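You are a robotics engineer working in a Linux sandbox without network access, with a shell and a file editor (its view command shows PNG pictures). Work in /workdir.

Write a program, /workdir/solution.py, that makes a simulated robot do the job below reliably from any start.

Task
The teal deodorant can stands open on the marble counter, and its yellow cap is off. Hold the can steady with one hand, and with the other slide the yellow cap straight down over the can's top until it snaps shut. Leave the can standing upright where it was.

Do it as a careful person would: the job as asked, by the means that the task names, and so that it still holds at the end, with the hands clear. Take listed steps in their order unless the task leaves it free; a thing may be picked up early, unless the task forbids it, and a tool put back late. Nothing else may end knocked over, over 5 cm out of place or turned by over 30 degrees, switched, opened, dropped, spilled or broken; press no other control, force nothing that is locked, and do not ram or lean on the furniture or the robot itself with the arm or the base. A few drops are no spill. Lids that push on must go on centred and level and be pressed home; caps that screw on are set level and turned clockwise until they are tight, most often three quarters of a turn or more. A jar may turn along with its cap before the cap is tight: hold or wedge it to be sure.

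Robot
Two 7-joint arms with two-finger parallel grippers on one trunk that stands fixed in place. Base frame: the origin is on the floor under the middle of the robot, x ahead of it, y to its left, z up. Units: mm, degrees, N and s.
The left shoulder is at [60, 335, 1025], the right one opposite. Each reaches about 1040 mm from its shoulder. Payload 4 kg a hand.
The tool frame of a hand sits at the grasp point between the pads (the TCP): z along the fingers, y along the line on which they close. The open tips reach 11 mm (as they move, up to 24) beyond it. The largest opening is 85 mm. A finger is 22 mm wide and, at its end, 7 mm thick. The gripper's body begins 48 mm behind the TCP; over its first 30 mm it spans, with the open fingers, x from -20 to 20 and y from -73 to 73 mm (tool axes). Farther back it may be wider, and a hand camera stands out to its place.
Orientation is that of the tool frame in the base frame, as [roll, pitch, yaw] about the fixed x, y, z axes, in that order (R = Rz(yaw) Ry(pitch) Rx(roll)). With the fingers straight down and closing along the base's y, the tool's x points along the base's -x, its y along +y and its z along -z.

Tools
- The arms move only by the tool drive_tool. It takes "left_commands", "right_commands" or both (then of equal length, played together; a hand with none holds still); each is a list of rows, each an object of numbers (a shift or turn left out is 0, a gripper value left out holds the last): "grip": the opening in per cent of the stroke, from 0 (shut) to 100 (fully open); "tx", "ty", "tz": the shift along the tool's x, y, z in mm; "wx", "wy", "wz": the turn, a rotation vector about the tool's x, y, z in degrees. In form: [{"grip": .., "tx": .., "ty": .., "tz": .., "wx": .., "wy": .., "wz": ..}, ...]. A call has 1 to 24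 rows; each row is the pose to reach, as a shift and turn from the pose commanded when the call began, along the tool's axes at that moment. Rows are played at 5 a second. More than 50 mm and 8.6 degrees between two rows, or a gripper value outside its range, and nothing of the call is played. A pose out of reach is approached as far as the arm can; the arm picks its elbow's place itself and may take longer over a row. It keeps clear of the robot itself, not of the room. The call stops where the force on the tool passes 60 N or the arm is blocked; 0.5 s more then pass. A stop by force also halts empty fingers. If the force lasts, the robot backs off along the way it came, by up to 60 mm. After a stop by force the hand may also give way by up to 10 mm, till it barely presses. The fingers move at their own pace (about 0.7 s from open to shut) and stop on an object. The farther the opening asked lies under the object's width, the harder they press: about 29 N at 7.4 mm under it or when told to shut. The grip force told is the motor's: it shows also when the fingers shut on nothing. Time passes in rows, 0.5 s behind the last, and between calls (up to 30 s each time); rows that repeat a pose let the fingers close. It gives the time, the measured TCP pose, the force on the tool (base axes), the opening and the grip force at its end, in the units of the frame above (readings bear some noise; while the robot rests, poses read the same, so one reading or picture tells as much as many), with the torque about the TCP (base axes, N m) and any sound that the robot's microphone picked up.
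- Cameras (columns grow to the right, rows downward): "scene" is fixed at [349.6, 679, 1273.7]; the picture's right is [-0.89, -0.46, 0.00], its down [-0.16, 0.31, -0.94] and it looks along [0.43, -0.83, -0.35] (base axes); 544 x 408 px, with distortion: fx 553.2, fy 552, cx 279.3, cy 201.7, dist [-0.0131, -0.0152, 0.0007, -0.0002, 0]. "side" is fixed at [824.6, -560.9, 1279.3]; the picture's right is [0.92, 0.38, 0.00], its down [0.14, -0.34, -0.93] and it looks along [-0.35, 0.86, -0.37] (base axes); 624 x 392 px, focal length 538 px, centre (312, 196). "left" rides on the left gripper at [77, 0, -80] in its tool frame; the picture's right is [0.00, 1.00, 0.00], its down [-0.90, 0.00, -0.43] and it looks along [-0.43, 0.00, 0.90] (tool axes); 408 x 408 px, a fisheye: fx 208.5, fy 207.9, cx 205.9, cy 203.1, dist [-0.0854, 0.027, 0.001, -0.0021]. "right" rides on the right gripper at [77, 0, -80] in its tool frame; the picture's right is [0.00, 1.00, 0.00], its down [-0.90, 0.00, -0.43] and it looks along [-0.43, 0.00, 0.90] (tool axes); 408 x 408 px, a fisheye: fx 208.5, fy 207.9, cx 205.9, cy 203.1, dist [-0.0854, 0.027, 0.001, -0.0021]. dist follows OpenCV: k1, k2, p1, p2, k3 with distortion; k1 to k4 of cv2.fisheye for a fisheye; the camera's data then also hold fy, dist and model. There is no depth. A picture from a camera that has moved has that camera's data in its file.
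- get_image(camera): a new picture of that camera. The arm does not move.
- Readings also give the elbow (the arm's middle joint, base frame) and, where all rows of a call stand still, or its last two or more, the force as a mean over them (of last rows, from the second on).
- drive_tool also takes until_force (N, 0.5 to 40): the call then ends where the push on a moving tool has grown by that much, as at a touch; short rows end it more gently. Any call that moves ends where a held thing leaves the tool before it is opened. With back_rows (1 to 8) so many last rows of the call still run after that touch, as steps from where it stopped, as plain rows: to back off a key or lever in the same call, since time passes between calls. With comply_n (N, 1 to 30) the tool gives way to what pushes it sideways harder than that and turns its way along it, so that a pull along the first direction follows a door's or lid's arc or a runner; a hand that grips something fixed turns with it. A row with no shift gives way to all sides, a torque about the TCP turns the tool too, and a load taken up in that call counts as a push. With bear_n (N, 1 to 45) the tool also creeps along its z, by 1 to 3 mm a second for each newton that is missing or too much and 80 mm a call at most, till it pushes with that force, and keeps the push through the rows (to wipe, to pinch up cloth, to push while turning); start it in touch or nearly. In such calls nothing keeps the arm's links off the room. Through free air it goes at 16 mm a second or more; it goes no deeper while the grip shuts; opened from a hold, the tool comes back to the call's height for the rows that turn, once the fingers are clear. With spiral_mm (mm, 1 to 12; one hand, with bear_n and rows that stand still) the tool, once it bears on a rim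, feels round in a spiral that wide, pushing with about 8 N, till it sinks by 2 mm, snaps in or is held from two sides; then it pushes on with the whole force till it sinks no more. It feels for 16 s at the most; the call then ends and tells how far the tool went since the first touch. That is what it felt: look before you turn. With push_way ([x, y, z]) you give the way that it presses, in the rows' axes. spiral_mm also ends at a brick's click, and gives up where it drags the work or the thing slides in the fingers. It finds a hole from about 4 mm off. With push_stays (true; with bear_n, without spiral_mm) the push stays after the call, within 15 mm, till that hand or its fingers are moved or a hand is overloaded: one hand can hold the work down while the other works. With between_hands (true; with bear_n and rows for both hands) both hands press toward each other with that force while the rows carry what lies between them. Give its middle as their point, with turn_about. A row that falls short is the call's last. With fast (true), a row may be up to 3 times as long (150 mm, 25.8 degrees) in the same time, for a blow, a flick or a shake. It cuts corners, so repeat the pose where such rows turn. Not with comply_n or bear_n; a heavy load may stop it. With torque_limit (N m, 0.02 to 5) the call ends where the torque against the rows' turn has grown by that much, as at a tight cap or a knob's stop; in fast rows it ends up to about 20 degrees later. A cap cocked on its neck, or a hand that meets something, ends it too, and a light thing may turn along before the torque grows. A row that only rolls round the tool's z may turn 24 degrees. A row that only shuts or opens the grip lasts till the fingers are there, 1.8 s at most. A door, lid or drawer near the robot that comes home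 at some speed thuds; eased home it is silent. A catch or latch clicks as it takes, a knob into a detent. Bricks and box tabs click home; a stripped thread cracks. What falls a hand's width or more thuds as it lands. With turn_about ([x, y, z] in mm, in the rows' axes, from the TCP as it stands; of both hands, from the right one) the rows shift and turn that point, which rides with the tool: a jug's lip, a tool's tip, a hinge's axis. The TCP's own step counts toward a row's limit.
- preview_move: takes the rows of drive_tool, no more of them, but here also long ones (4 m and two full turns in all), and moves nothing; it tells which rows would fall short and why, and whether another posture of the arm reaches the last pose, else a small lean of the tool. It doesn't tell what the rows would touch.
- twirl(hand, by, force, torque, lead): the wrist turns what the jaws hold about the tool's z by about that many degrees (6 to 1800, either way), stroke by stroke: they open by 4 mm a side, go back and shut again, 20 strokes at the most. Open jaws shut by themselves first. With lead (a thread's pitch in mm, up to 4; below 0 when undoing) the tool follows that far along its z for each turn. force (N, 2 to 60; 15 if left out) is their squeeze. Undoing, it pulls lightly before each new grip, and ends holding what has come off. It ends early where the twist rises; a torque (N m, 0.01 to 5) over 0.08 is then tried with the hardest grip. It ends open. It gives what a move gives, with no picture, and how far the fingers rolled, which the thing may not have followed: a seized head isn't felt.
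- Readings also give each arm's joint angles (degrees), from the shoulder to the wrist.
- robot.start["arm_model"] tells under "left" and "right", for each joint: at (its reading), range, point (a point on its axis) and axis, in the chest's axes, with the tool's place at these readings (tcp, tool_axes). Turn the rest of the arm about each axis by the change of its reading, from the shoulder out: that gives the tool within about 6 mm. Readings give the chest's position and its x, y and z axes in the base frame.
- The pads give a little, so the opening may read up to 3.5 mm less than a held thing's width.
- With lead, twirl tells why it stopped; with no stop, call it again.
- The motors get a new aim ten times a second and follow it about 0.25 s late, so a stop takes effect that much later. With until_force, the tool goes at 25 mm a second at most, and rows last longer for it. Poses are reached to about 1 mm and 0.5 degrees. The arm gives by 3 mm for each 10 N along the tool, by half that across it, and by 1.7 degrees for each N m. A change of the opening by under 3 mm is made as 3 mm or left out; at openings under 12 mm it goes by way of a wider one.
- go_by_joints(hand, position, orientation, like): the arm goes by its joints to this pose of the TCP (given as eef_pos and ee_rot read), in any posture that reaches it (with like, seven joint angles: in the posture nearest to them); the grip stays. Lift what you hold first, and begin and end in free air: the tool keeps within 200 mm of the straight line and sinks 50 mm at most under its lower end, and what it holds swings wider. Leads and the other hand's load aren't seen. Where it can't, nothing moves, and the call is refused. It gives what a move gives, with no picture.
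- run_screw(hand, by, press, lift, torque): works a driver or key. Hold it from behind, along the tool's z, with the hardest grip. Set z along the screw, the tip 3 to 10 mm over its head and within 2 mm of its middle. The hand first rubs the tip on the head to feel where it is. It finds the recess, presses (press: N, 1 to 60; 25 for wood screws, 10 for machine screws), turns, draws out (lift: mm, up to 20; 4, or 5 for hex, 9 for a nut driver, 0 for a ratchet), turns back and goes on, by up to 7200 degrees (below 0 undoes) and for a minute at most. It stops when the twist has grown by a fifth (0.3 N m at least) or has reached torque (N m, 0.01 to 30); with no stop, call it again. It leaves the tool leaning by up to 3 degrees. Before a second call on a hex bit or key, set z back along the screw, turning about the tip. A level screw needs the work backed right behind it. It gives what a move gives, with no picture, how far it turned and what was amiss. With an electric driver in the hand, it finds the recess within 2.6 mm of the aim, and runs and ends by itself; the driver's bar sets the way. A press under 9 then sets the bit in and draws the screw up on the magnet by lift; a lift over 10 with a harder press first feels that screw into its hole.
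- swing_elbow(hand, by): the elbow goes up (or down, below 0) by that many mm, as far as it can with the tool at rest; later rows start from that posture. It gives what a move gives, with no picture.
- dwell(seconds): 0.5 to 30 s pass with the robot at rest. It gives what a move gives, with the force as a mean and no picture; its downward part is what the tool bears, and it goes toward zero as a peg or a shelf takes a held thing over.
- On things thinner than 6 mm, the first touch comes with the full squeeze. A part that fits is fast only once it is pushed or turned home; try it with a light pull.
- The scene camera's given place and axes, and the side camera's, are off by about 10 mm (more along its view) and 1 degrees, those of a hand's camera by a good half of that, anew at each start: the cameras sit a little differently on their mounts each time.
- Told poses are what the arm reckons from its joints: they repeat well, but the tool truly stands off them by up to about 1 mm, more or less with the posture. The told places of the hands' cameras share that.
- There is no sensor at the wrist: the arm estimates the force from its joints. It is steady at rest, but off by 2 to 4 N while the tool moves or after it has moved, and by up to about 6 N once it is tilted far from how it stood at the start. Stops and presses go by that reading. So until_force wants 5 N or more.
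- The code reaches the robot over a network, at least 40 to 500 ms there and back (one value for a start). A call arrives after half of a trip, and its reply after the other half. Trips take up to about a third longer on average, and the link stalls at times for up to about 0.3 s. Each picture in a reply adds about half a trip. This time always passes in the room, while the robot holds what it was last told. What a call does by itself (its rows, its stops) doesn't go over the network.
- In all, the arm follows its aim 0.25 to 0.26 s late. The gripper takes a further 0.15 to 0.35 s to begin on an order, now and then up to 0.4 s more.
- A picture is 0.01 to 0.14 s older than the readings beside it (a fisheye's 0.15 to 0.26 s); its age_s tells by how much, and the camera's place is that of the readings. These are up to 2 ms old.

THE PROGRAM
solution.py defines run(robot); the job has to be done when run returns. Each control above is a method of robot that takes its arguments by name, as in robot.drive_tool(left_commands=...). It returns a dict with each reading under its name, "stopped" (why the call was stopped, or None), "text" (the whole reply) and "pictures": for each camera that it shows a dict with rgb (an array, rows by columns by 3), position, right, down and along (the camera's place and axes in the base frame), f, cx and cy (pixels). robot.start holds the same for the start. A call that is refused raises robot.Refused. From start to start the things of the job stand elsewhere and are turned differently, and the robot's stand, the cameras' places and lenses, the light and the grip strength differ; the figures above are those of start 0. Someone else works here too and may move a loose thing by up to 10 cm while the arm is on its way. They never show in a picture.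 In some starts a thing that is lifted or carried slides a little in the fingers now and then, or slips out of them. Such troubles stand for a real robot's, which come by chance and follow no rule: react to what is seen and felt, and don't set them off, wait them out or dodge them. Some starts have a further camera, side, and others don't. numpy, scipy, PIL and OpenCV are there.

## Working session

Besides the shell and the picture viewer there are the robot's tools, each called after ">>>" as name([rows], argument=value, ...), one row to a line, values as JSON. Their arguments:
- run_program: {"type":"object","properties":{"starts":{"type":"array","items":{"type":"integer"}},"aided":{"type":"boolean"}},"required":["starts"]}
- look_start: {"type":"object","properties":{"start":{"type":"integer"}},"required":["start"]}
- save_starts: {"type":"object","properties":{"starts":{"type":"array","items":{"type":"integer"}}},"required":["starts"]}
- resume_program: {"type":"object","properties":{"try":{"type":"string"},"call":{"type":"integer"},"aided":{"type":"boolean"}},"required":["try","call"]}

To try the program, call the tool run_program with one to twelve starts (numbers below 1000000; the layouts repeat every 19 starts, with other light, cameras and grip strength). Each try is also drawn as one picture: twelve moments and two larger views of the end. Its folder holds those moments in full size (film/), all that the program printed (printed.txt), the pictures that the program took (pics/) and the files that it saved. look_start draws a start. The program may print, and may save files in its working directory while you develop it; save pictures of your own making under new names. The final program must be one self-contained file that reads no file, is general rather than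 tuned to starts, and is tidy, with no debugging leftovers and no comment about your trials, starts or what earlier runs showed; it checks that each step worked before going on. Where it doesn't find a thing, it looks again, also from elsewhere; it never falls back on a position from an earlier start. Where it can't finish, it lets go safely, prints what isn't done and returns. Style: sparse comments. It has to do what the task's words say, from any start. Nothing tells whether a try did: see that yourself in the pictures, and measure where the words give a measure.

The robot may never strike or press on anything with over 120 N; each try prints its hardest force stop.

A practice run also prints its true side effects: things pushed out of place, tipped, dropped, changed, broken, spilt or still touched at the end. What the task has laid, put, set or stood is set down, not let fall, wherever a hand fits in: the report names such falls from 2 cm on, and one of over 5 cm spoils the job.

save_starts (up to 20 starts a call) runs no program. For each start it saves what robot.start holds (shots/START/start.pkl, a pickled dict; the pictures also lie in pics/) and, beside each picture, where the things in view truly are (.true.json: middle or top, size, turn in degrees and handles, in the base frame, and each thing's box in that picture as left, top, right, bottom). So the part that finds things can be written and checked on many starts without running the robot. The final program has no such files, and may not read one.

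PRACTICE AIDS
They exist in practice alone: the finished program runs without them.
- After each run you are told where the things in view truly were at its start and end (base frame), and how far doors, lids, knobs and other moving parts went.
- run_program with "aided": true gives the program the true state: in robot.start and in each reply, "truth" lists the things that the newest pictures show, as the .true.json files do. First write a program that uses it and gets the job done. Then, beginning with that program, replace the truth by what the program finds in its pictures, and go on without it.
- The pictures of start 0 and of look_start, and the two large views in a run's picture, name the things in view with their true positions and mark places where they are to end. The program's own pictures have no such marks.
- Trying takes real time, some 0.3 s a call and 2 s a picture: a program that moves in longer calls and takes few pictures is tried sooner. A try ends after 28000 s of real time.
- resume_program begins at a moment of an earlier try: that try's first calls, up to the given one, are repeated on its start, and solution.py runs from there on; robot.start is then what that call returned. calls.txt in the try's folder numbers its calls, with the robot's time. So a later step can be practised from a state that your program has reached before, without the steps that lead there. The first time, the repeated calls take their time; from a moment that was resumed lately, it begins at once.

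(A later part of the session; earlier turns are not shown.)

View /workdir/dev/v.png

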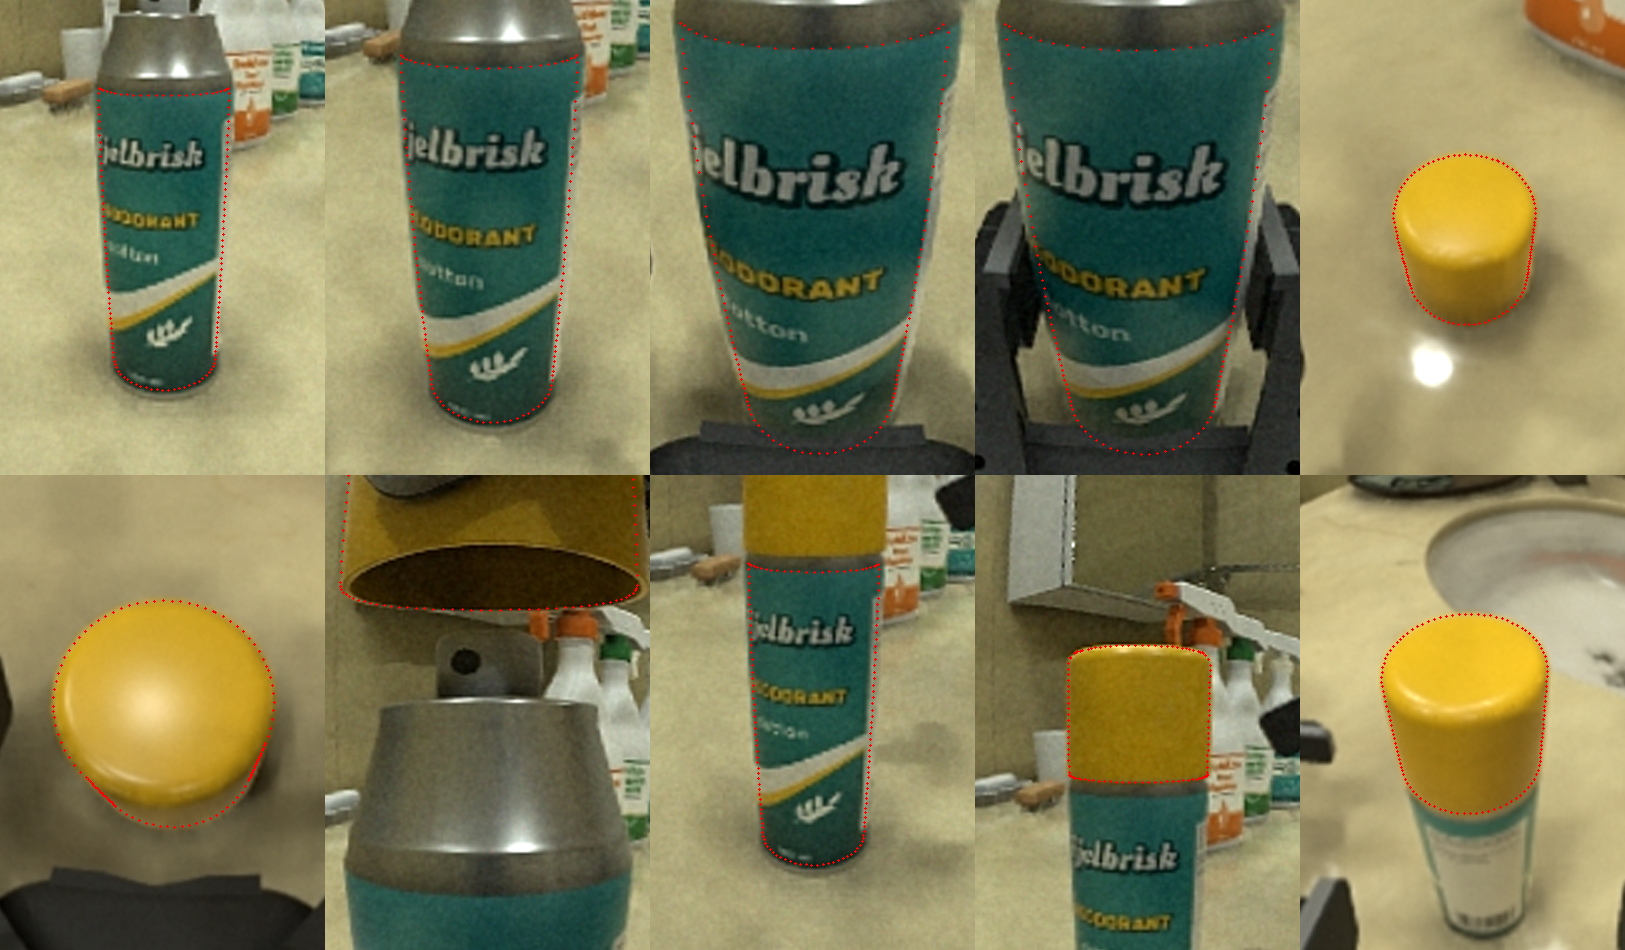

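```bash
cd /workdir; ls -la . dev runs; cat dev/vision.py
```

```text
.:
total 32
drwxr-xr-x  7 agent agent 4096 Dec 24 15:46 .
drwxr-xr-x 22 root  root  4096 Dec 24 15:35 ..
drwxr-xr-x  2 agent agent 4096 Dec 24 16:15 dev
drwxr-xr-x  2 agent agent 4096 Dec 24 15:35 pics
drwxr-xr-x 17 agent agent 4096 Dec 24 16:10 runs
drwxr-xr-x 21 agent agent 4096 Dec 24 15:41 shots
-rw-r--r--  1 agent agent 2807 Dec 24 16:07 solution.py
drwxr-xr-x  3 agent agent 4096 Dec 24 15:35 start0

dev:
total 28052
drwxr-xr-x 2 agent agent    4096 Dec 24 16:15 .
drwxr-xr-x 7 agent agent    4096 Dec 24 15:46 ..
-rw-r--r-- 1 agent agent    2095 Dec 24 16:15 ba.py
-rw-r--r-- 1 agent agent     849 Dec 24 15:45 e1.py
-rw-r--r-- 1 agent agent    2250 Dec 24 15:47 e2.py
-rw-r--r-- 1 agent agent    1025 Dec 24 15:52 e3.py
-rw-r--r-- 1 agent agent    1217 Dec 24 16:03 e4.py
-rw-r--r-- 1 agent agent     394 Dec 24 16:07 e5.py
-rw-r--r-- 1 agent agent    1114 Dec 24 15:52 kin.py
-rw-r--r-- 1 agent agent    2413 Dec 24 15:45 lib0.py
-rw-r--r-- 1 agent agent 3403707 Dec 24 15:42 m0.png
-rw-r--r-- 1 agent agent 3372510 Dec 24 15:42 m12.png
-rw-r--r-- 1 agent agent 3392606 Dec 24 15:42 m15.png
-rw-r--r-- 1 agent agent 1079886 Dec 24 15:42 m18.png
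-rw-r--r-- 1 agent agent 3435231 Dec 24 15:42 m3.png
-rw-r--r-- 1 agent agent 3418331 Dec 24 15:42 m6.png
-rw-r--r-- 1 agent agent 3268090 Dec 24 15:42 m9.png
-rw-r--r-- 1 agent agent 3139015 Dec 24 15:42 mh.png
-rw-r--r-- 1 agent agent     673 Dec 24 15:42 mont.py
-rw-r--r-- 1 agent agent     839 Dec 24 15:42 mont2.py
-rw-r--r-- 1 agent agent 2177604 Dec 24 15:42 ms.png
-rw-r--r-- 1 agent agent     847 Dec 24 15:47 show.py
-rw-r--r-- 1 agent agent     666 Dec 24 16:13 t1.py
-rw-r--r-- 1 agent agent    1264 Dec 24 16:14 t2.py
-rw-r--r-- 1 agent agent    1369 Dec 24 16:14 t3.py
-rw-r--r-- 1 agent agent    1220 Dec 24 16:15 t4.py
-rw-r--r-- 1 agent agent    1275 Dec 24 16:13 util.py
-rw-r--r-- 1 agent agent 1934970 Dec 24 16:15 v.png
-rw-r--r-- 1 agent agent   11634 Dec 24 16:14 vision.py

runs:
total 68
drwxr-xr-x 17 agent agent 4096 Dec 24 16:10 .
drwxr-xr-x  7 agent agent 4096 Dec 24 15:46 ..
drwxr-xr-x  4 agent agent 4096 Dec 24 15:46 002_start0
drwxr-xr-x  4 agent agent 4096 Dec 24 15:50 003_start0
drwxr-xr-x  4 agent agent 4096 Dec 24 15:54 004_start0
drwxr-xr-x  4 agent agent 4096 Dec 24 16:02 005_start0
drwxr-xr-x  4 agent agent 4096 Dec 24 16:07 006_start0
drwxr-xr-x  4 agent agent 4096 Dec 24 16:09 007_start1
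drwxr-xr-x  4 agent agent 4096 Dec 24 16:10 007_start10
drwxr-xr-x  4 agent agent 4096 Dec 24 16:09 007_start11
drwxr-xr-x  4 agent agent 4096 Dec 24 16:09 007_start12
drwxr-xr-x  4 agent agent 4096 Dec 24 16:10 007_start13
drwxr-xr-x  4 agent agent 4096 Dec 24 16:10 007_start14
drwxr-xr-x  4 agent agent 4096 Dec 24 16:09 007_start16
drwxr-xr-x  4 agent agent 4096 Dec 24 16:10 007_start17
drwxr-xr-x  4 agent agent 4096 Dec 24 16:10 007_start21
drwxr-xr-x  4 agent agent 4096 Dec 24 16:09 007_start7
"""Hold the deodorant can with one hand and snap its cap on with the other."""
import cv2
import numpy as np
from scipy import ndimage
from scipy.spatial.transform import Rotation

UP = np.array([0.0, 0.0, 1.0])
HANDS = ("left", "right")

COUNTER = 800.0
RADIUS = 24.0
CAP_HEIGHT = 43.0
SEAT = 123.0  # height of the shut cap's rim over the can's foot
CAN_HEIGHT = 154.0
LABEL = (4.0, 118.0)
REACH_X = (500.0, 980.0)
REACH_Y = (-520.0, 520.0)
CAP_PROFILE = ((24.0, 0.0), (24.0, 38.5), (23.4, 40.7), (21.8, 42.4), (19.5, 43.0))


def unit(v):
    return v / np.linalg.norm(v, axis=-1, keepdims=True)


def turn(rotvec):
    return Rotation.from_rotvec(rotvec).as_matrix()


def ramp(value, zero, one):
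    return np.clip((value - zero) / (one - zero), 0.0, 1.0)


def rings(profile, count=72):
    angle = np.linspace(0, 2 * np.pi, count, endpoint=False)
    return np.vstack([np.c_[r * np.cos(angle), r * np.sin(angle), np.full(count, z)] for r, z in profile])


# ---------------------------------------------------------------- pictures

class View:
    """A fisheye picture of a hand camera, with colours measured against the counter's."""

    def __init__(self, picture, shift=0.0, white=None):
        self.rgb = picture["rgb"].astype(np.float32)
        self.position = np.asarray(picture["position"], float) + shift
        self.axes = np.array([picture[key] for key in ("right", "down", "along")], float)
        self.focal = np.array([picture["f"], picture.get("fy", picture["f"])])
        self.centre = np.array([picture["cx"], picture["cy"]])
        self.dist = np.asarray(picture["dist"], float)[:4]
        self.white = self.counter_colour() if white is None else white
        self.colour = cv2.GaussianBlur(self.rgb, (0, 0), 0.7) / self.white
        r, g, b = np.moveaxis(self.colour + 0.03, 2, 0)
        self.yellow = ramp(b / g, 0.68, 0.5) * ramp(r / g, 1.9, 1.65) * ramp(r / g, 0.85, 0.95) * ramp(g, 0.12, 0.2)
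        self.teal = ramp(r / g, 0.85, 0.5) * ramp(b / g, 0.8, 0.95) * ramp(b / g, 2.4, 2.0)
        self.foreign = ramp(np.hypot(np.log(b / g), np.log(r / g)), 0.07, 0.2)
        self.yellow_step = r + g - 2 * b
        self.teal_step = g + b - 2 * r

    def counter_colour(self):
        x, y = np.meshgrid(np.arange(600, 820, 10), np.arange(-400, 400, 10))
        pixels = self.project(np.c_[x.ravel(), y.ravel(), np.full(x.size, COUNTER)])
        u, v = np.rint(pixels[self.inside(pixels)]).astype(int).T
        colours = self.rgb[v, u]
        light = colours.sum(1)
        return np.median(colours[light >= np.median(light)], axis=0).astype(np.float32)

    def bend(self, angle):
        return angle * np.polyval([*self.dist[::-1], 1.0], angle ** 2)

    def project(self, points):
        p = (points - self.position) @ self.axes.T
        across = np.maximum(np.hypot(p[..., 0], p[..., 1]), 1e-6)
        angle = np.minimum(np.arctan2(across, p[..., 2]), 1.5)
        return p[..., :2] * (self.bend(angle) / across)[..., None] * self.focal + self.centre

    def ray(self, pixel):
        p = (np.asarray(pixel) - self.centre) / self.focal
        across = max(np.hypot(*p), 1e-6)
        table = np.linspace(0, 1.5, 200)
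        angle = np.interp(across, self.bend(table), table)
        return np.r_[p / across * np.sin(angle), np.cos(angle)] @ self.axes

    def inside(self, pixels, margin=3):
        size = np.array(self.rgb.shape[1::-1])
        in_circle = np.linalg.norm((pixels - self.centre) / self.focal, axis=-1) < 1.02
        return in_circle & (pixels >= margin).all(-1) & (pixels < size - margin).all(-1)

    @staticmethod
    def sample(image, pixels):
        return ndimage.map_coordinates(image, [pixels[..., 1], pixels[..., 0]], order=1, mode="nearest")


def outline(points, eye, spacing=2.5):
    """Points along the outline of a convex body seen from eye, each with the outline's direction."""
    ahead = unit(points.mean(0) - eye)
    side = unit(np.cross(ahead, np.eye(3)[np.argmin(np.abs(ahead))]))
    rays = points - eye
    flat = np.c_[rays @ side, rays @ np.cross(ahead, side)] / (rays @ ahead)[:, None]
    hull = points[cv2.convexHull(1000 * flat.astype(np.float32), returnPoints=False).ravel()]
    hull = np.vstack([hull, hull[:1]])
    steps = np.diff(hull, axis=0)
    length = np.r_[0, np.cumsum(np.linalg.norm(steps, axis=1))]
    at = np.arange(0, length[-1], spacing)
    edge = np.searchsorted(length, at, side="right") - 1
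    along = unit(steps[edge])
    return hull[edge] + (at - length[edge])[:, None] * along, along


def find_edges(view, image, points, along, reach):
    """Near each outline point, the place where image falls most steeply outwards."""
    pixels = view.project(points)
    tangent = unit(view.project(points + 0.5 * along) - pixels)
    normal = np.c_[tangent[:, 1], -tangent[:, 0]]
    offsets = np.arange(-reach - 1.5, reach + 1.51, 0.5)
    line = pixels[:, None] + offsets[:, None] * normal[:, None]
    profile = sum(view.sample(image, line + k * tangent[:, None]) for k in (-1, 0, 1)) / 3
    fall = profile[:, :-4] - profile[:, 4:]
    offsets = offsets[2:-2]
    best = np.argmax((fall * (1 - 0.4 * (offsets / reach) ** 2))[:, 1:-1], axis=1) + 1
    before, peak, after = (fall[np.arange(len(best)), best + k] for k in (-1, 0, 1))
    bulge = 2 * peak - before - after
    offset = offsets[best] + np.clip(0.25 * (after - before) / np.maximum(bulge, 1e-6), -0.5, 0.5)
    found = pixels + offset[:, None] * normal
    return found, normal, np.where((bulge > 0) & view.inside(found), peak, 0.0)


def fit_outline(view, shape, origin, axes, freedom, reaches=(8, 6, 4, 3, 2, 2)):
    """Move a body till its outline lies on the picture's edges.

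    shape(eye) gives (image, least step, points, directions) for each part of the outline, in the
    body's axes; freedom is the expected error of the shift (mm) and the turn (radians).
    Returns the origin, the axes and the share of the outline that has found its edge.
    """
    freedom = np.asarray(freedom, float)
    change = np.zeros(6)

    def place(c):
        return origin + c[:3] * freedom[:3], turn(c[3:] * freedom[3:]) @ axes

    share = 0.0
    for reach in reaches:
        at, frame = place(change)
        parts = []
        for image, least, points, along in shape((view.position - at) @ frame):
            found, normal, step = find_edges(view, image, at + points @ frame.T, along @ frame.T, reach)
            parts.append((points, found, normal, ramp(step, 0.5 * least, 1.5 * least), view.inside(found)))
        points, found, normal, trust, seen = map(np.concatenate, zip(*parts))
        if seen.sum() < 10:
            return origin, axes, 0.0

        def misfit(c):
            at, frame = place(c)
            return ((view.project(at + points @ frame.T) - found) * normal).sum(1)

        for _ in range(4):
            error = misfit(change)
            slope = np.stack([(misfit(change + 1e-3 * e) - error) / 1e-3 for e in np.eye(6)], axis=1)
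            weight = 0.4 * trust / (1 + (error / (0.35 * reach)) ** 2) ** 2
            change -= np.linalg.solve(slope.T * weight @ slope + np.eye(6), slope.T @ (weight * error) + change)
        share = ((np.abs(misfit(change)) < 1.2) & (trust > 0.3))[seen].mean()
    return (*place(change), share)


def can_shape(view, lowest=0.0):
    body = rings([(RADIUS, z) for z in LABEL])

    def shape(eye):
        points, along = outline(body, eye)
        sides = (points[:, 2] > lowest) & (points[:, 2] < LABEL[1] - 0.5)
        band = rings([(RADIUS, LABEL[1])], 60)
        band = band[band[:, :2] @ eye[:2] > 1.5 * RADIUS ** 2]
        return [(view.teal_step, 0.1, points[sides], along[sides]),
                (view.teal_step, 0.1, band, unit(np.cross(UP, band)))]
    return shape


def cap_shape(view, highest=np.inf, lowest=-np.inf):
    body = rings(CAP_PROFILE)

    def shape(eye):
        points, along = outline(body, eye, 2.0)
        keep = (points[:, 2] < highest) & (points[:, 2] > lowest)
        return [(view.yellow_step, 0.12, points[keep], along[keep])]
    return shape


def camera_offset(pictures, position, axes):
    """How far the camera sits off its told place (tool axes), from the open fingertips in its pictures.

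    position and axes are the tool's at the last picture.
    """
    view = View(pictures[-1])
    dark = -np.max([View(picture, white=view.white).colour.mean(2) for picture in pictures], axis=0)
    tips = [np.array([[x, side * y, z] for x in (-9.6, 9.6) for y in (42.5, 50.2) for z in (-26, 11)])
            for side in (1, -1)]

    def shape(eye):
        parts = []
        for tip in tips:
            points, along = outline(tip, eye, 1.0)
            free = points[:, 2] > np.where(points[:, 0] > 0, 6, -20)
            parts.append((dark, 0.12, points[free], along[free]))
        return parts

    fits = [fit_outline(view, shape, position + axes @ guess, axes, (6, 6, 8, 1e-3, 1e-3, 1e-3), (16, 10, 6, 4, 3, 2))
            for guess in np.vstack([np.zeros(3), 9 * np.eye(3), -9 * np.eye(3)])]
    seen_at, _, share = max(fits, key=lambda fit: fit[2])
    return (position - seen_at) @ axes if share > 0.7 else None


def fit_can(view, foot, freedom=(20, 20, 3), lowest=0.0, reaches=(8, 6, 4, 3, 2, 2)):
    foot, _, share = fit_outline(view, can_shape(view, lowest), foot, np.eye(3), (*freedom, 0.01, 0.01, 1e-4), reaches)
    return foot, share


def fit_cap(view, rim, freedom=(20, 20, 3), reaches=(8, 6, 4, 3, 2, 2)):
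    rim, _, share = fit_outline(view, cap_shape(view), rim, np.eye(3), (*freedom, 0.01, 0.01, 1e-4), reaches)
    return rim, share


def on_level(view, pixel, height):
    ray = view.ray(pixel)
    return view.position + ray * (height - view.position[2]) / min(ray[2], -1e-3)


def cap_candidates(view):
    """Yellow patches of the cap's size, as (how well it matches, place on the counter)."""
    count, _, stats, centres = cv2.connectedComponentsWithStats((view.yellow > 0.5).astype(np.uint8))
    found = []
    for area, centre in zip(stats[1:, cv2.CC_STAT_AREA], centres[1:]):
        if area < 25:
            continue
        place = on_level(view, centre, COUNTER + CAP_HEIGHT / 2) * (1, 1, 0) + COUNTER * UP
        if not (REACH_X[0] < place[0] < REACH_X[1] and REACH_Y[0] < place[1] < REACH_Y[1]):
            continue
        whole = cv2.contourArea(cv2.convexHull(view.project(place + rings(CAP_PROFILE, 24)).astype(np.float32)))
        match = min(area / whole, whole / area)
        if match > 0.3:
            found.append((match, place))
    return found


def can_likeness(view, feet):
    """How much the picture looks like the can standing at each of these places, from 0 to 1."""
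    towards = unit((view.position - feet) * (1, 1, 0))
    across = np.cross(UP, towards)

    def mean(image, angles, heights, radius=RADIUS):
        angle, height = (a.ravel() for a in np.meshgrid(np.radians(angles), heights))
        points = (feet[:, None] + height[:, None] * UP
                  + radius * (np.cos(angle)[:, None] * towards[:, None] + np.sin(angle)[:, None] * across[:, None]))
        pixels = view.project(points)
        return (view.sample(image, pixels) * view.inside(pixels)).mean(1)

    front = (-45, -15, 15, 45)
    bands = np.sqrt(mean(view.teal, front, (8,)) * mean(view.teal, front, (112,)))
    body = mean(view.foreign, (-35, 0, 35), (25, 45, 65, 85))
    shoulder = 1 - mean(view.teal, (-30, 0, 30), (132, 140), 19)
    flanks = [mean(view.teal, (side,), (10, 35, 60, 85, 112), 35) for side in (-90, 90)]
    ground = mean(view.foreign, (-90, -45, 0, 45, 90), (0,), 40)
    return bands * body * shoulder * (1 - np.maximum(*flanks)) * (1 - 0.7 * ground)
```

```bash
cd /workdir; cat dev/lib0.py; cat dev/kin.py; cat dev/util.py; cat dev/show.py; cat dev/e5.py
```

```text
import numpy as np, pickle, time
from scipy.spatial.transform import Rotation as Rot

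def frame(az, dip, roll=0.0):
    """tool axes: z points at azimuth az, dip below level; roll 0 = camera on top"""
    base = np.array([[0,0,1],[0,-1,0],[1,0,0]],float)
    return Rot.from_euler('z',az,degrees=True).as_matrix() @ Rot.from_euler('y',dip,degrees=True).as_matrix() @ base @ Rot.from_euler('z',roll,degrees=True).as_matrix()

class Rig:
    def __init__(s, robot):
        s.r=robot; s.st=robot.start; s.log=[]
    def pose(s,h):
        return np.array(s.st[h+'_eef_pos'],float), Rot.from_euler('xyz',s.st[h+'_ee_rot'],degrees=True).as_matrix()
    def call(s,name,tag='',**k):
        t=time.time()
        r=getattr(s.r,name)(**k)
        if 'left_eef_pos' in r: s.st=r
        d={a:b for a,b in r.items()}
        d['tag']=tag; d['call']=name
        s.log.append(d)
        print(len(s.log)-1,name,tag,'%.1fs'%(time.time()-t),'clock',r.get('clock'),'stopped',r.get('stopped'),list(r.get('pictures',{}).keys()))
        return r
    def show(s,h):
        print('   ',h,*[s.st[h+k] for k in ('_eef_pos','_ee_rot','_contact_force','_finger_gap','_grip_force','_joint angles','_elbow')])
    def rows(s,h,p,R,step=40,grip=None,n=None):
        p0,R0=s.pose(h)
        d=R0.T@(np.array(p)-p0); w=Rot.from_matrix(R0.T@R).as_rotvec(degrees=True)
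        n=n or max(1,int(np.ceil(max(np.linalg.norm(d)/step,np.linalg.norm(w)/8))))
        out=[]
        for i in range(1,n+1):
            f=i/n
            row=dict(zip(('tx','ty','tz','wx','wy','wz'),map(float,np.r_[d*f,w*f])))
            if grip is not None: row['grip']=grip
            out.append(row)
        return out
    def move(s,h,p,R=None,tag='',step=40,grip=None,**k):
        if R is None: R=s.pose(h)[1]
        r=s.call('drive_tool',tag,**{h+'_commands':s.rows(h,p,R,step,grip)},**k)
        s.show(h); return r
    def grip(s,h,g,tag='',n=4):
        r=s.call('drive_tool',tag,**{h+'_commands':[{'grip':g}]*n}); s.show(h); return r
    def joints(s,h,p,R,like=None,tag=''):
        k={} if like is None else {'like':like}
        r=s.call('go_by_joints',tag,hand=h,position=[float(v) for v in p],orientation=[float(v) for v in Rot.from_matrix(R).as_euler('xyz',degrees=True)],**k)
        s.show(h); return r
    def pic(s,c,tag=''):
        return s.call('get_image',tag,camera=c)
    def save(s):
        pickle.dump(s.log,open('log.pkl','wb'))
import pickle, numpy as np
from scipy.spatial.transform import Rotation as Rot
from scipy.optimize import least_squares
exec(open('/workdir/dev/lib0.py').read())
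S=pickle.load(open('/workdir/shots/0/start.pkl','rb'))
def fk(h,q):
    m=S['arm_model'][h]; R=np.eye(3); t=np.zeros(3); pts=[]
    for a,p,d in zip(m['axis'],m['point'],np.radians(np.array(q)-m['at'])):
        a=np.array(a)/np.linalg.norm(a); Q=Rot.from_rotvec(a*d).as_matrix(); p=np.array(p)
        pts.append(R@p+t+S['chest position'])
        t=t+R@(p-Q@p); R=R@Q
    return R@m['tcp']+t+S['chest position'], R@np.array(m['tool_axes']).T, pts
def ik(h,p,R,q0):
    def f(q):
        P,Q,_=fk(h,q); return np.r_[P-p,Rot.from_matrix(Q@R.T).as_rotvec()*300,(q[2])*0.05]
    r=least_squares(f,q0); return r.x.round(1), round(r.cost,2)
if __name__=='__main__':
    for h,sg in(('left',1),('right',-1)):
        for p,az,dip in (([480,300,1080],-20,20),([500,280,1060],-15,25),([520,280,1060],-15,25),([520,300,1080],-20,25)):
            q,c=ik(h,np.array(p)*[1,sg,1],frame(az*sg,dip),[0,0,0,120,0,-30,0]); print(h,p,az,dip,q,c,fk(h,q)[2][3].round())
import pickle, json, glob, numpy as np, cv2, sys
sys.path.insert(0,'/workdir/dev')
from show import grid
from scipy.spatial.transform import Rotation
def tool(st,h): return np.array(st[h+'_eef_pos'],float), Rotation.from_euler('xyz',st[h+'_ee_rot'],degrees=True).as_matrix()
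def pics(run):
    """list of (index, cam, picture, readings, truth, tag)"""
    log=pickle.load(open(f'/workdir/runs/{run}/log.pkl','rb')); st=None; out=[]
    for i,d in enumerate(log):
        if 'left_eef_pos' in d: st=d
        for c,p in d.get('pictures',{}).items():
            if c in('left','right'): out.append((i,c,p,st,{t['name']:t for t in d.get('truth',[])},d.get('tag')))
    return out
def draw(view,shape,o,A,sc=3,crop=70,gain=1.0,size=None):
    im=cv2.resize(np.clip(view.rgb[...,::-1]*gain,0,255).astype(np.uint8),None,fx=sc,fy=sc,interpolation=cv2.INTER_CUBIC)
    al=[]
    for _,_,p,t in shape((view.position-o)@A):
        px=view.project(o+p@A.T); al.append(px)
        for u,v in px: cv2.circle(im,(int(round((u+.5)*sc-.5)),int(round((v+.5)*sc-.5))),1,(0,0,255),-1)
    al=np.vstack(al); c=(al.min(0)+al.max(0))/2
    w,h=size or (crop,crop)
    x=int(np.clip(c[0]-w,0,408-2*w)*sc); y=int(np.clip(c[1]-h,0,408-2*h)*sc)
    return im[y:y+int(2*h*sc),x:x+int(2*w*sc)].copy()
import sys, pickle, cv2, numpy as np
def grid(ims, out, cols=2, sc=1):
    ims=[cv2.resize(i,None,fx=sc,fy=sc,interpolation=cv2.INTER_CUBIC) if sc!=1 else i for i in ims]
    H=max(i.shape[0] for i in ims); W=max(i.shape[1] for i in ims)
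    while len(ims)%cols: ims.append(np.zeros((H,W,3),np.uint8))
    ims=[np.pad(i,((0,H-i.shape[0]),(0,W-i.shape[1]),(0,0))) for i in ims]
    cv2.imwrite(out,np.vstack([np.hstack(ims[k:k+cols]) for k in range(0,len(ims),cols)]))
if __name__=='__main__':
    import glob
    d=sys.argv[1]; cols=int(sys.argv[2]); sc=float(sys.argv[3])
    fs=sorted(glob.glob(d+'/pics/*.png'))
    if len(sys.argv)>4: fs=[fs[int(k)] for k in sys.argv[4:]]
    ims=[]
    for f in fs:
        im=cv2.imread(f); cv2.putText(im,f.split('/')[-1][:-4],(5,15),0,0.45,(0,255,255),1); ims.append(im)
    grid(ims,'dev/v.png',cols,sc)
def run(robot):
    g=Rig(robot)
    try:
        g.log.append(dict(robot.start,tag='start',call='start'))
        g.joints('left',[540,330,1060],frame(-40,20),like=[-35,19,0,128,95,-65,-50],tag='L survey')
        g.joints('right',[540,-330,1060],frame(40,20),like=[-35,19,0,128,95,-65,-50],tag='R survey')
        g.pic('left','survey'); g.pic('right','survey')
    finally:
        g.save()
```

```bash
cd /workdir; cat dev/ba.py dev/t3.py dev/t4.py; python3 dev/show.py runs/003_start0 5 0.7; ls runs/003_start0/pics | head -60
```

```text
from util import *; from vision import *
import vision, copy
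from scipy.optimize import least_squares
np.set_printoptions(precision=2,suppress=True,linewidth=200)
P=pics('003_start0')+pics('002_start0')+pics('004_start0')[:2]; s0=pickle.load(open('/workdir/shots/0/start.pkl','rb'))
W={h:View(s0['pictures'][h]).white for h in HANDS}
obs=[]
for i,h,p,st,T,tag in P:
    v=View(p,0,W[h]); R=tool(st,h)[1]
    can=np.r_[733.,214,800.]; cap=np.array(T['lid']['centre'])-[0,0,21.5]
    if cap[2]<801: cap[2]=800
    if h=='left' and tag in('pre','pre2','at','held','end','') or h=='right' and tag in ('',): obs.append((h,v,R,'can',can))
    if cap[2]==800 and tag!='held' or tag=='end' or (h=='left' and tag=='over'): obs.append((h,v,R,'cap',cap))
# x: mountL(6) mountR(6) canR lab0 lab1 capR capH
x=np.r_[-4.3,2.4,-6.8,0,0,0, .9,5.6,-7.7,0,0,0, 24,4,118,24,43]
def cam(o,x):
    h,v,R=o[:3]; m=x[:6] if h=='left' else x[6:12]
    w=copy.copy(v); w.position=v.position+R@m[:3]; w.axes=v.axes@turn(R@np.radians(m[3:])).T; return w
def scale(kind,p,x):
    if kind=='can': return np.c_[p[:,:2]*x[12]/24,x[13]+(p[:,2]-4)/114*(x[14]-x[13])]
    return np.c_[p[:,:2]*x[15]/24,p[:,2]*x[16]/43]
for reach in (8,6,4,3,2,2):
    D=[]
    for o in obs:
        w=cam(o,x); sh=(can_shape if o[3]=='can' else cap_shape)(w)
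        for im,l,p,a in sh(w.position-o[4]):
            f,n,s=find_edges(w,im,o[4]+scale(o[3],p,x),a,reach); k=s>l
            if k.sum(): D.append((o,p[k],f[k],n[k]))
    def res(x): return np.concatenate([((cam(o,x).project(o[4]+scale(o[3],p,x))-f)*n).sum(1) for o,p,f,n in D])
    r=least_squares(res,x,loss='cauchy',f_scale=reach*.25); x=r.x
    print(x,np.median(np.abs(r.fun)))
ims=[]
for o in obs:
    w=cam(o,x); sh=(can_shape if o[3]=='can' else cap_shape)(w)
    s2=lambda e:[(a,b,scale(o[3],p,x),t) for a,b,p,t in sh(e)]
    if np.linalg.norm(w.position-o[4])<260: ims.append(draw(w,s2,o[4],np.eye(3),2.5,size=(65,95),gain=1.3))
grid(ims[:10],'v.png',5)
for h in HANDS:
    pp=[p for p in P if p[1]==h]
    print(camera_offset([s0['pictures'][h],pp[0][2]],*tool(pp[0][3],h)))
from util import *; from vision import *
import time
np.set_printoptions(precision=1,suppress=True,linewidth=200)
CAP={1:(760,-80),7:(710,-80),10:(810,-30),11:(710,-130),12:(760,-30),13:(710,-30),14:(810,-80),17:(760,-80),21:(810,-80)}
x,y=np.meshgrid(np.arange(500,980,5.),np.arange(-520,520,5.),indexing='ij'); feet=np.stack([x.ravel(),y.ravel(),np.full(x.size,800.)],1)
for s in CAP:
    P=pics(f'007_start{s}'); can=np.array(P[-1][4]['deodorant can']['centre'],float); can[2]=800; cap=np.r_[CAP[s],800.]
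    for h in HANDS:
        pp=[p for p in P if p[1]==h]
        t=time.time(); off=camera_offset([p[2] for p in pp],*tool(pp[-1][3],h)); t=time.time()-t
        line=f'{s} {h} off {off}'
        for p in pp:
            v=View(p[2],tool(p[3],h)[1]@off)
            t=time.time(); L=can_likeness(v,feet); t=time.time()-t
            near=np.linalg.norm(feet-can,axis=1)<35; k=np.argmax(L*near); k2=np.argmax(L*~(np.linalg.norm(feet-can,axis=1)<60))
            f,q=fit_can(v,feet[k],reaches=(4,3,2,2))
            c=cap_candidates(v)
            line+=f'\n     can {L[k]:.2f} {(feet[k]-can)[:2]} fit {f-can} {q:.2f} false {L[k2]:.2f} {feet[k2][:2]} | cap '+' '.join(f'{m:.2f}{(pl-cap)[:2]}' for m,pl in c)
            if c:
                f,q=fit_cap(v,max(c,key=lambda a:a[0])[1],reaches=(4,3,2,2)); line+=f' fit {f-cap} {q:.2f}'
        print(line)
print(t)
from util import *; from vision import *
np.set_printoptions(precision=1,suppress=True,linewidth=200)
ims=[]
for s,h in ((1,'right'),(11,'right'),(17,'left'),(17,'right'),(12,'left'),(10,'left'),(7,'right'),(13,'left')):
    P=pics(f'007_start{s}'); can=np.array(P[-1][4]['deodorant can']['centre'],float); can[2]=800
    pp=[p for p in P if p[1]==h]
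    off=camera_offset([p[2] for p in pp],*tool(pp[-1][3],h)); p=pp[-1]
    v=View(p[2],tool(p[3],h)[1]@off)
    a=draw(v,can_shape(v),can,np.eye(3),4,size=(25,42),gain=1.3)
    v.rgb=np.dstack([v.yellow,v.teal,v.foreign*.6])*255
    b=draw(v,can_shape(v),can,np.eye(3),4,size=(25,42))
    ims+= [a,b]
grid(ims,'v.png',8)
P=pics('003_start0'); s0=pickle.load(open('/workdir/shots/0/start.pkl','rb'))
for h in HANDS:
    pp=[p for p in P if p[1]==h]
    off=camera_offset([s0['pictures'][h],pp[0][2]],*tool(pp[0][3],h)); print(h,off)
    w=View(s0['pictures'][h]).white
    for p in pp:
        v=View(p[2],tool(p[3],h)[1]@off,w); can=np.r_[p[4]['deodorant can']['centre'][:2],800.]; cap=np.array(p[4]['lid']['centre'])-[0,0,21.5]
        f,q=fit_can(v,can,(10,10,10)); g,r=fit_cap(v,cap,(10,10,10))
        print(p[0],p[5],'can',f-can,round(q,2),'cap',g-cap,round(r,2))
000_left.json
000_left.png
000_right.json
000_right.png
000_scene.json
000_scene.png
000_side.json
000_side.png
006_left.json
006_left.png
009_left.json
009_left.png
011_left.json
011_left.png
014_left.json
014_left.png
018_right.json
018_right.png
020_right.json
020_right.png
023_right.json
023_right.png
025_right.json
025_right.png
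028_right.json
028_right.png
029_left.json
029_left.png
031_right.json
031_right.png
032_left.json
032_left.png
033_side.json
033_side.png
036_left.json
036_left.png
041_left.json
041_left.png
044_left.json
044_left.png
048_left.json
048_left.png
052_left.json
052_left.png
054_left.json
054_left.png
059_left.json
059_left.png
060_right.json
060_right.png
```

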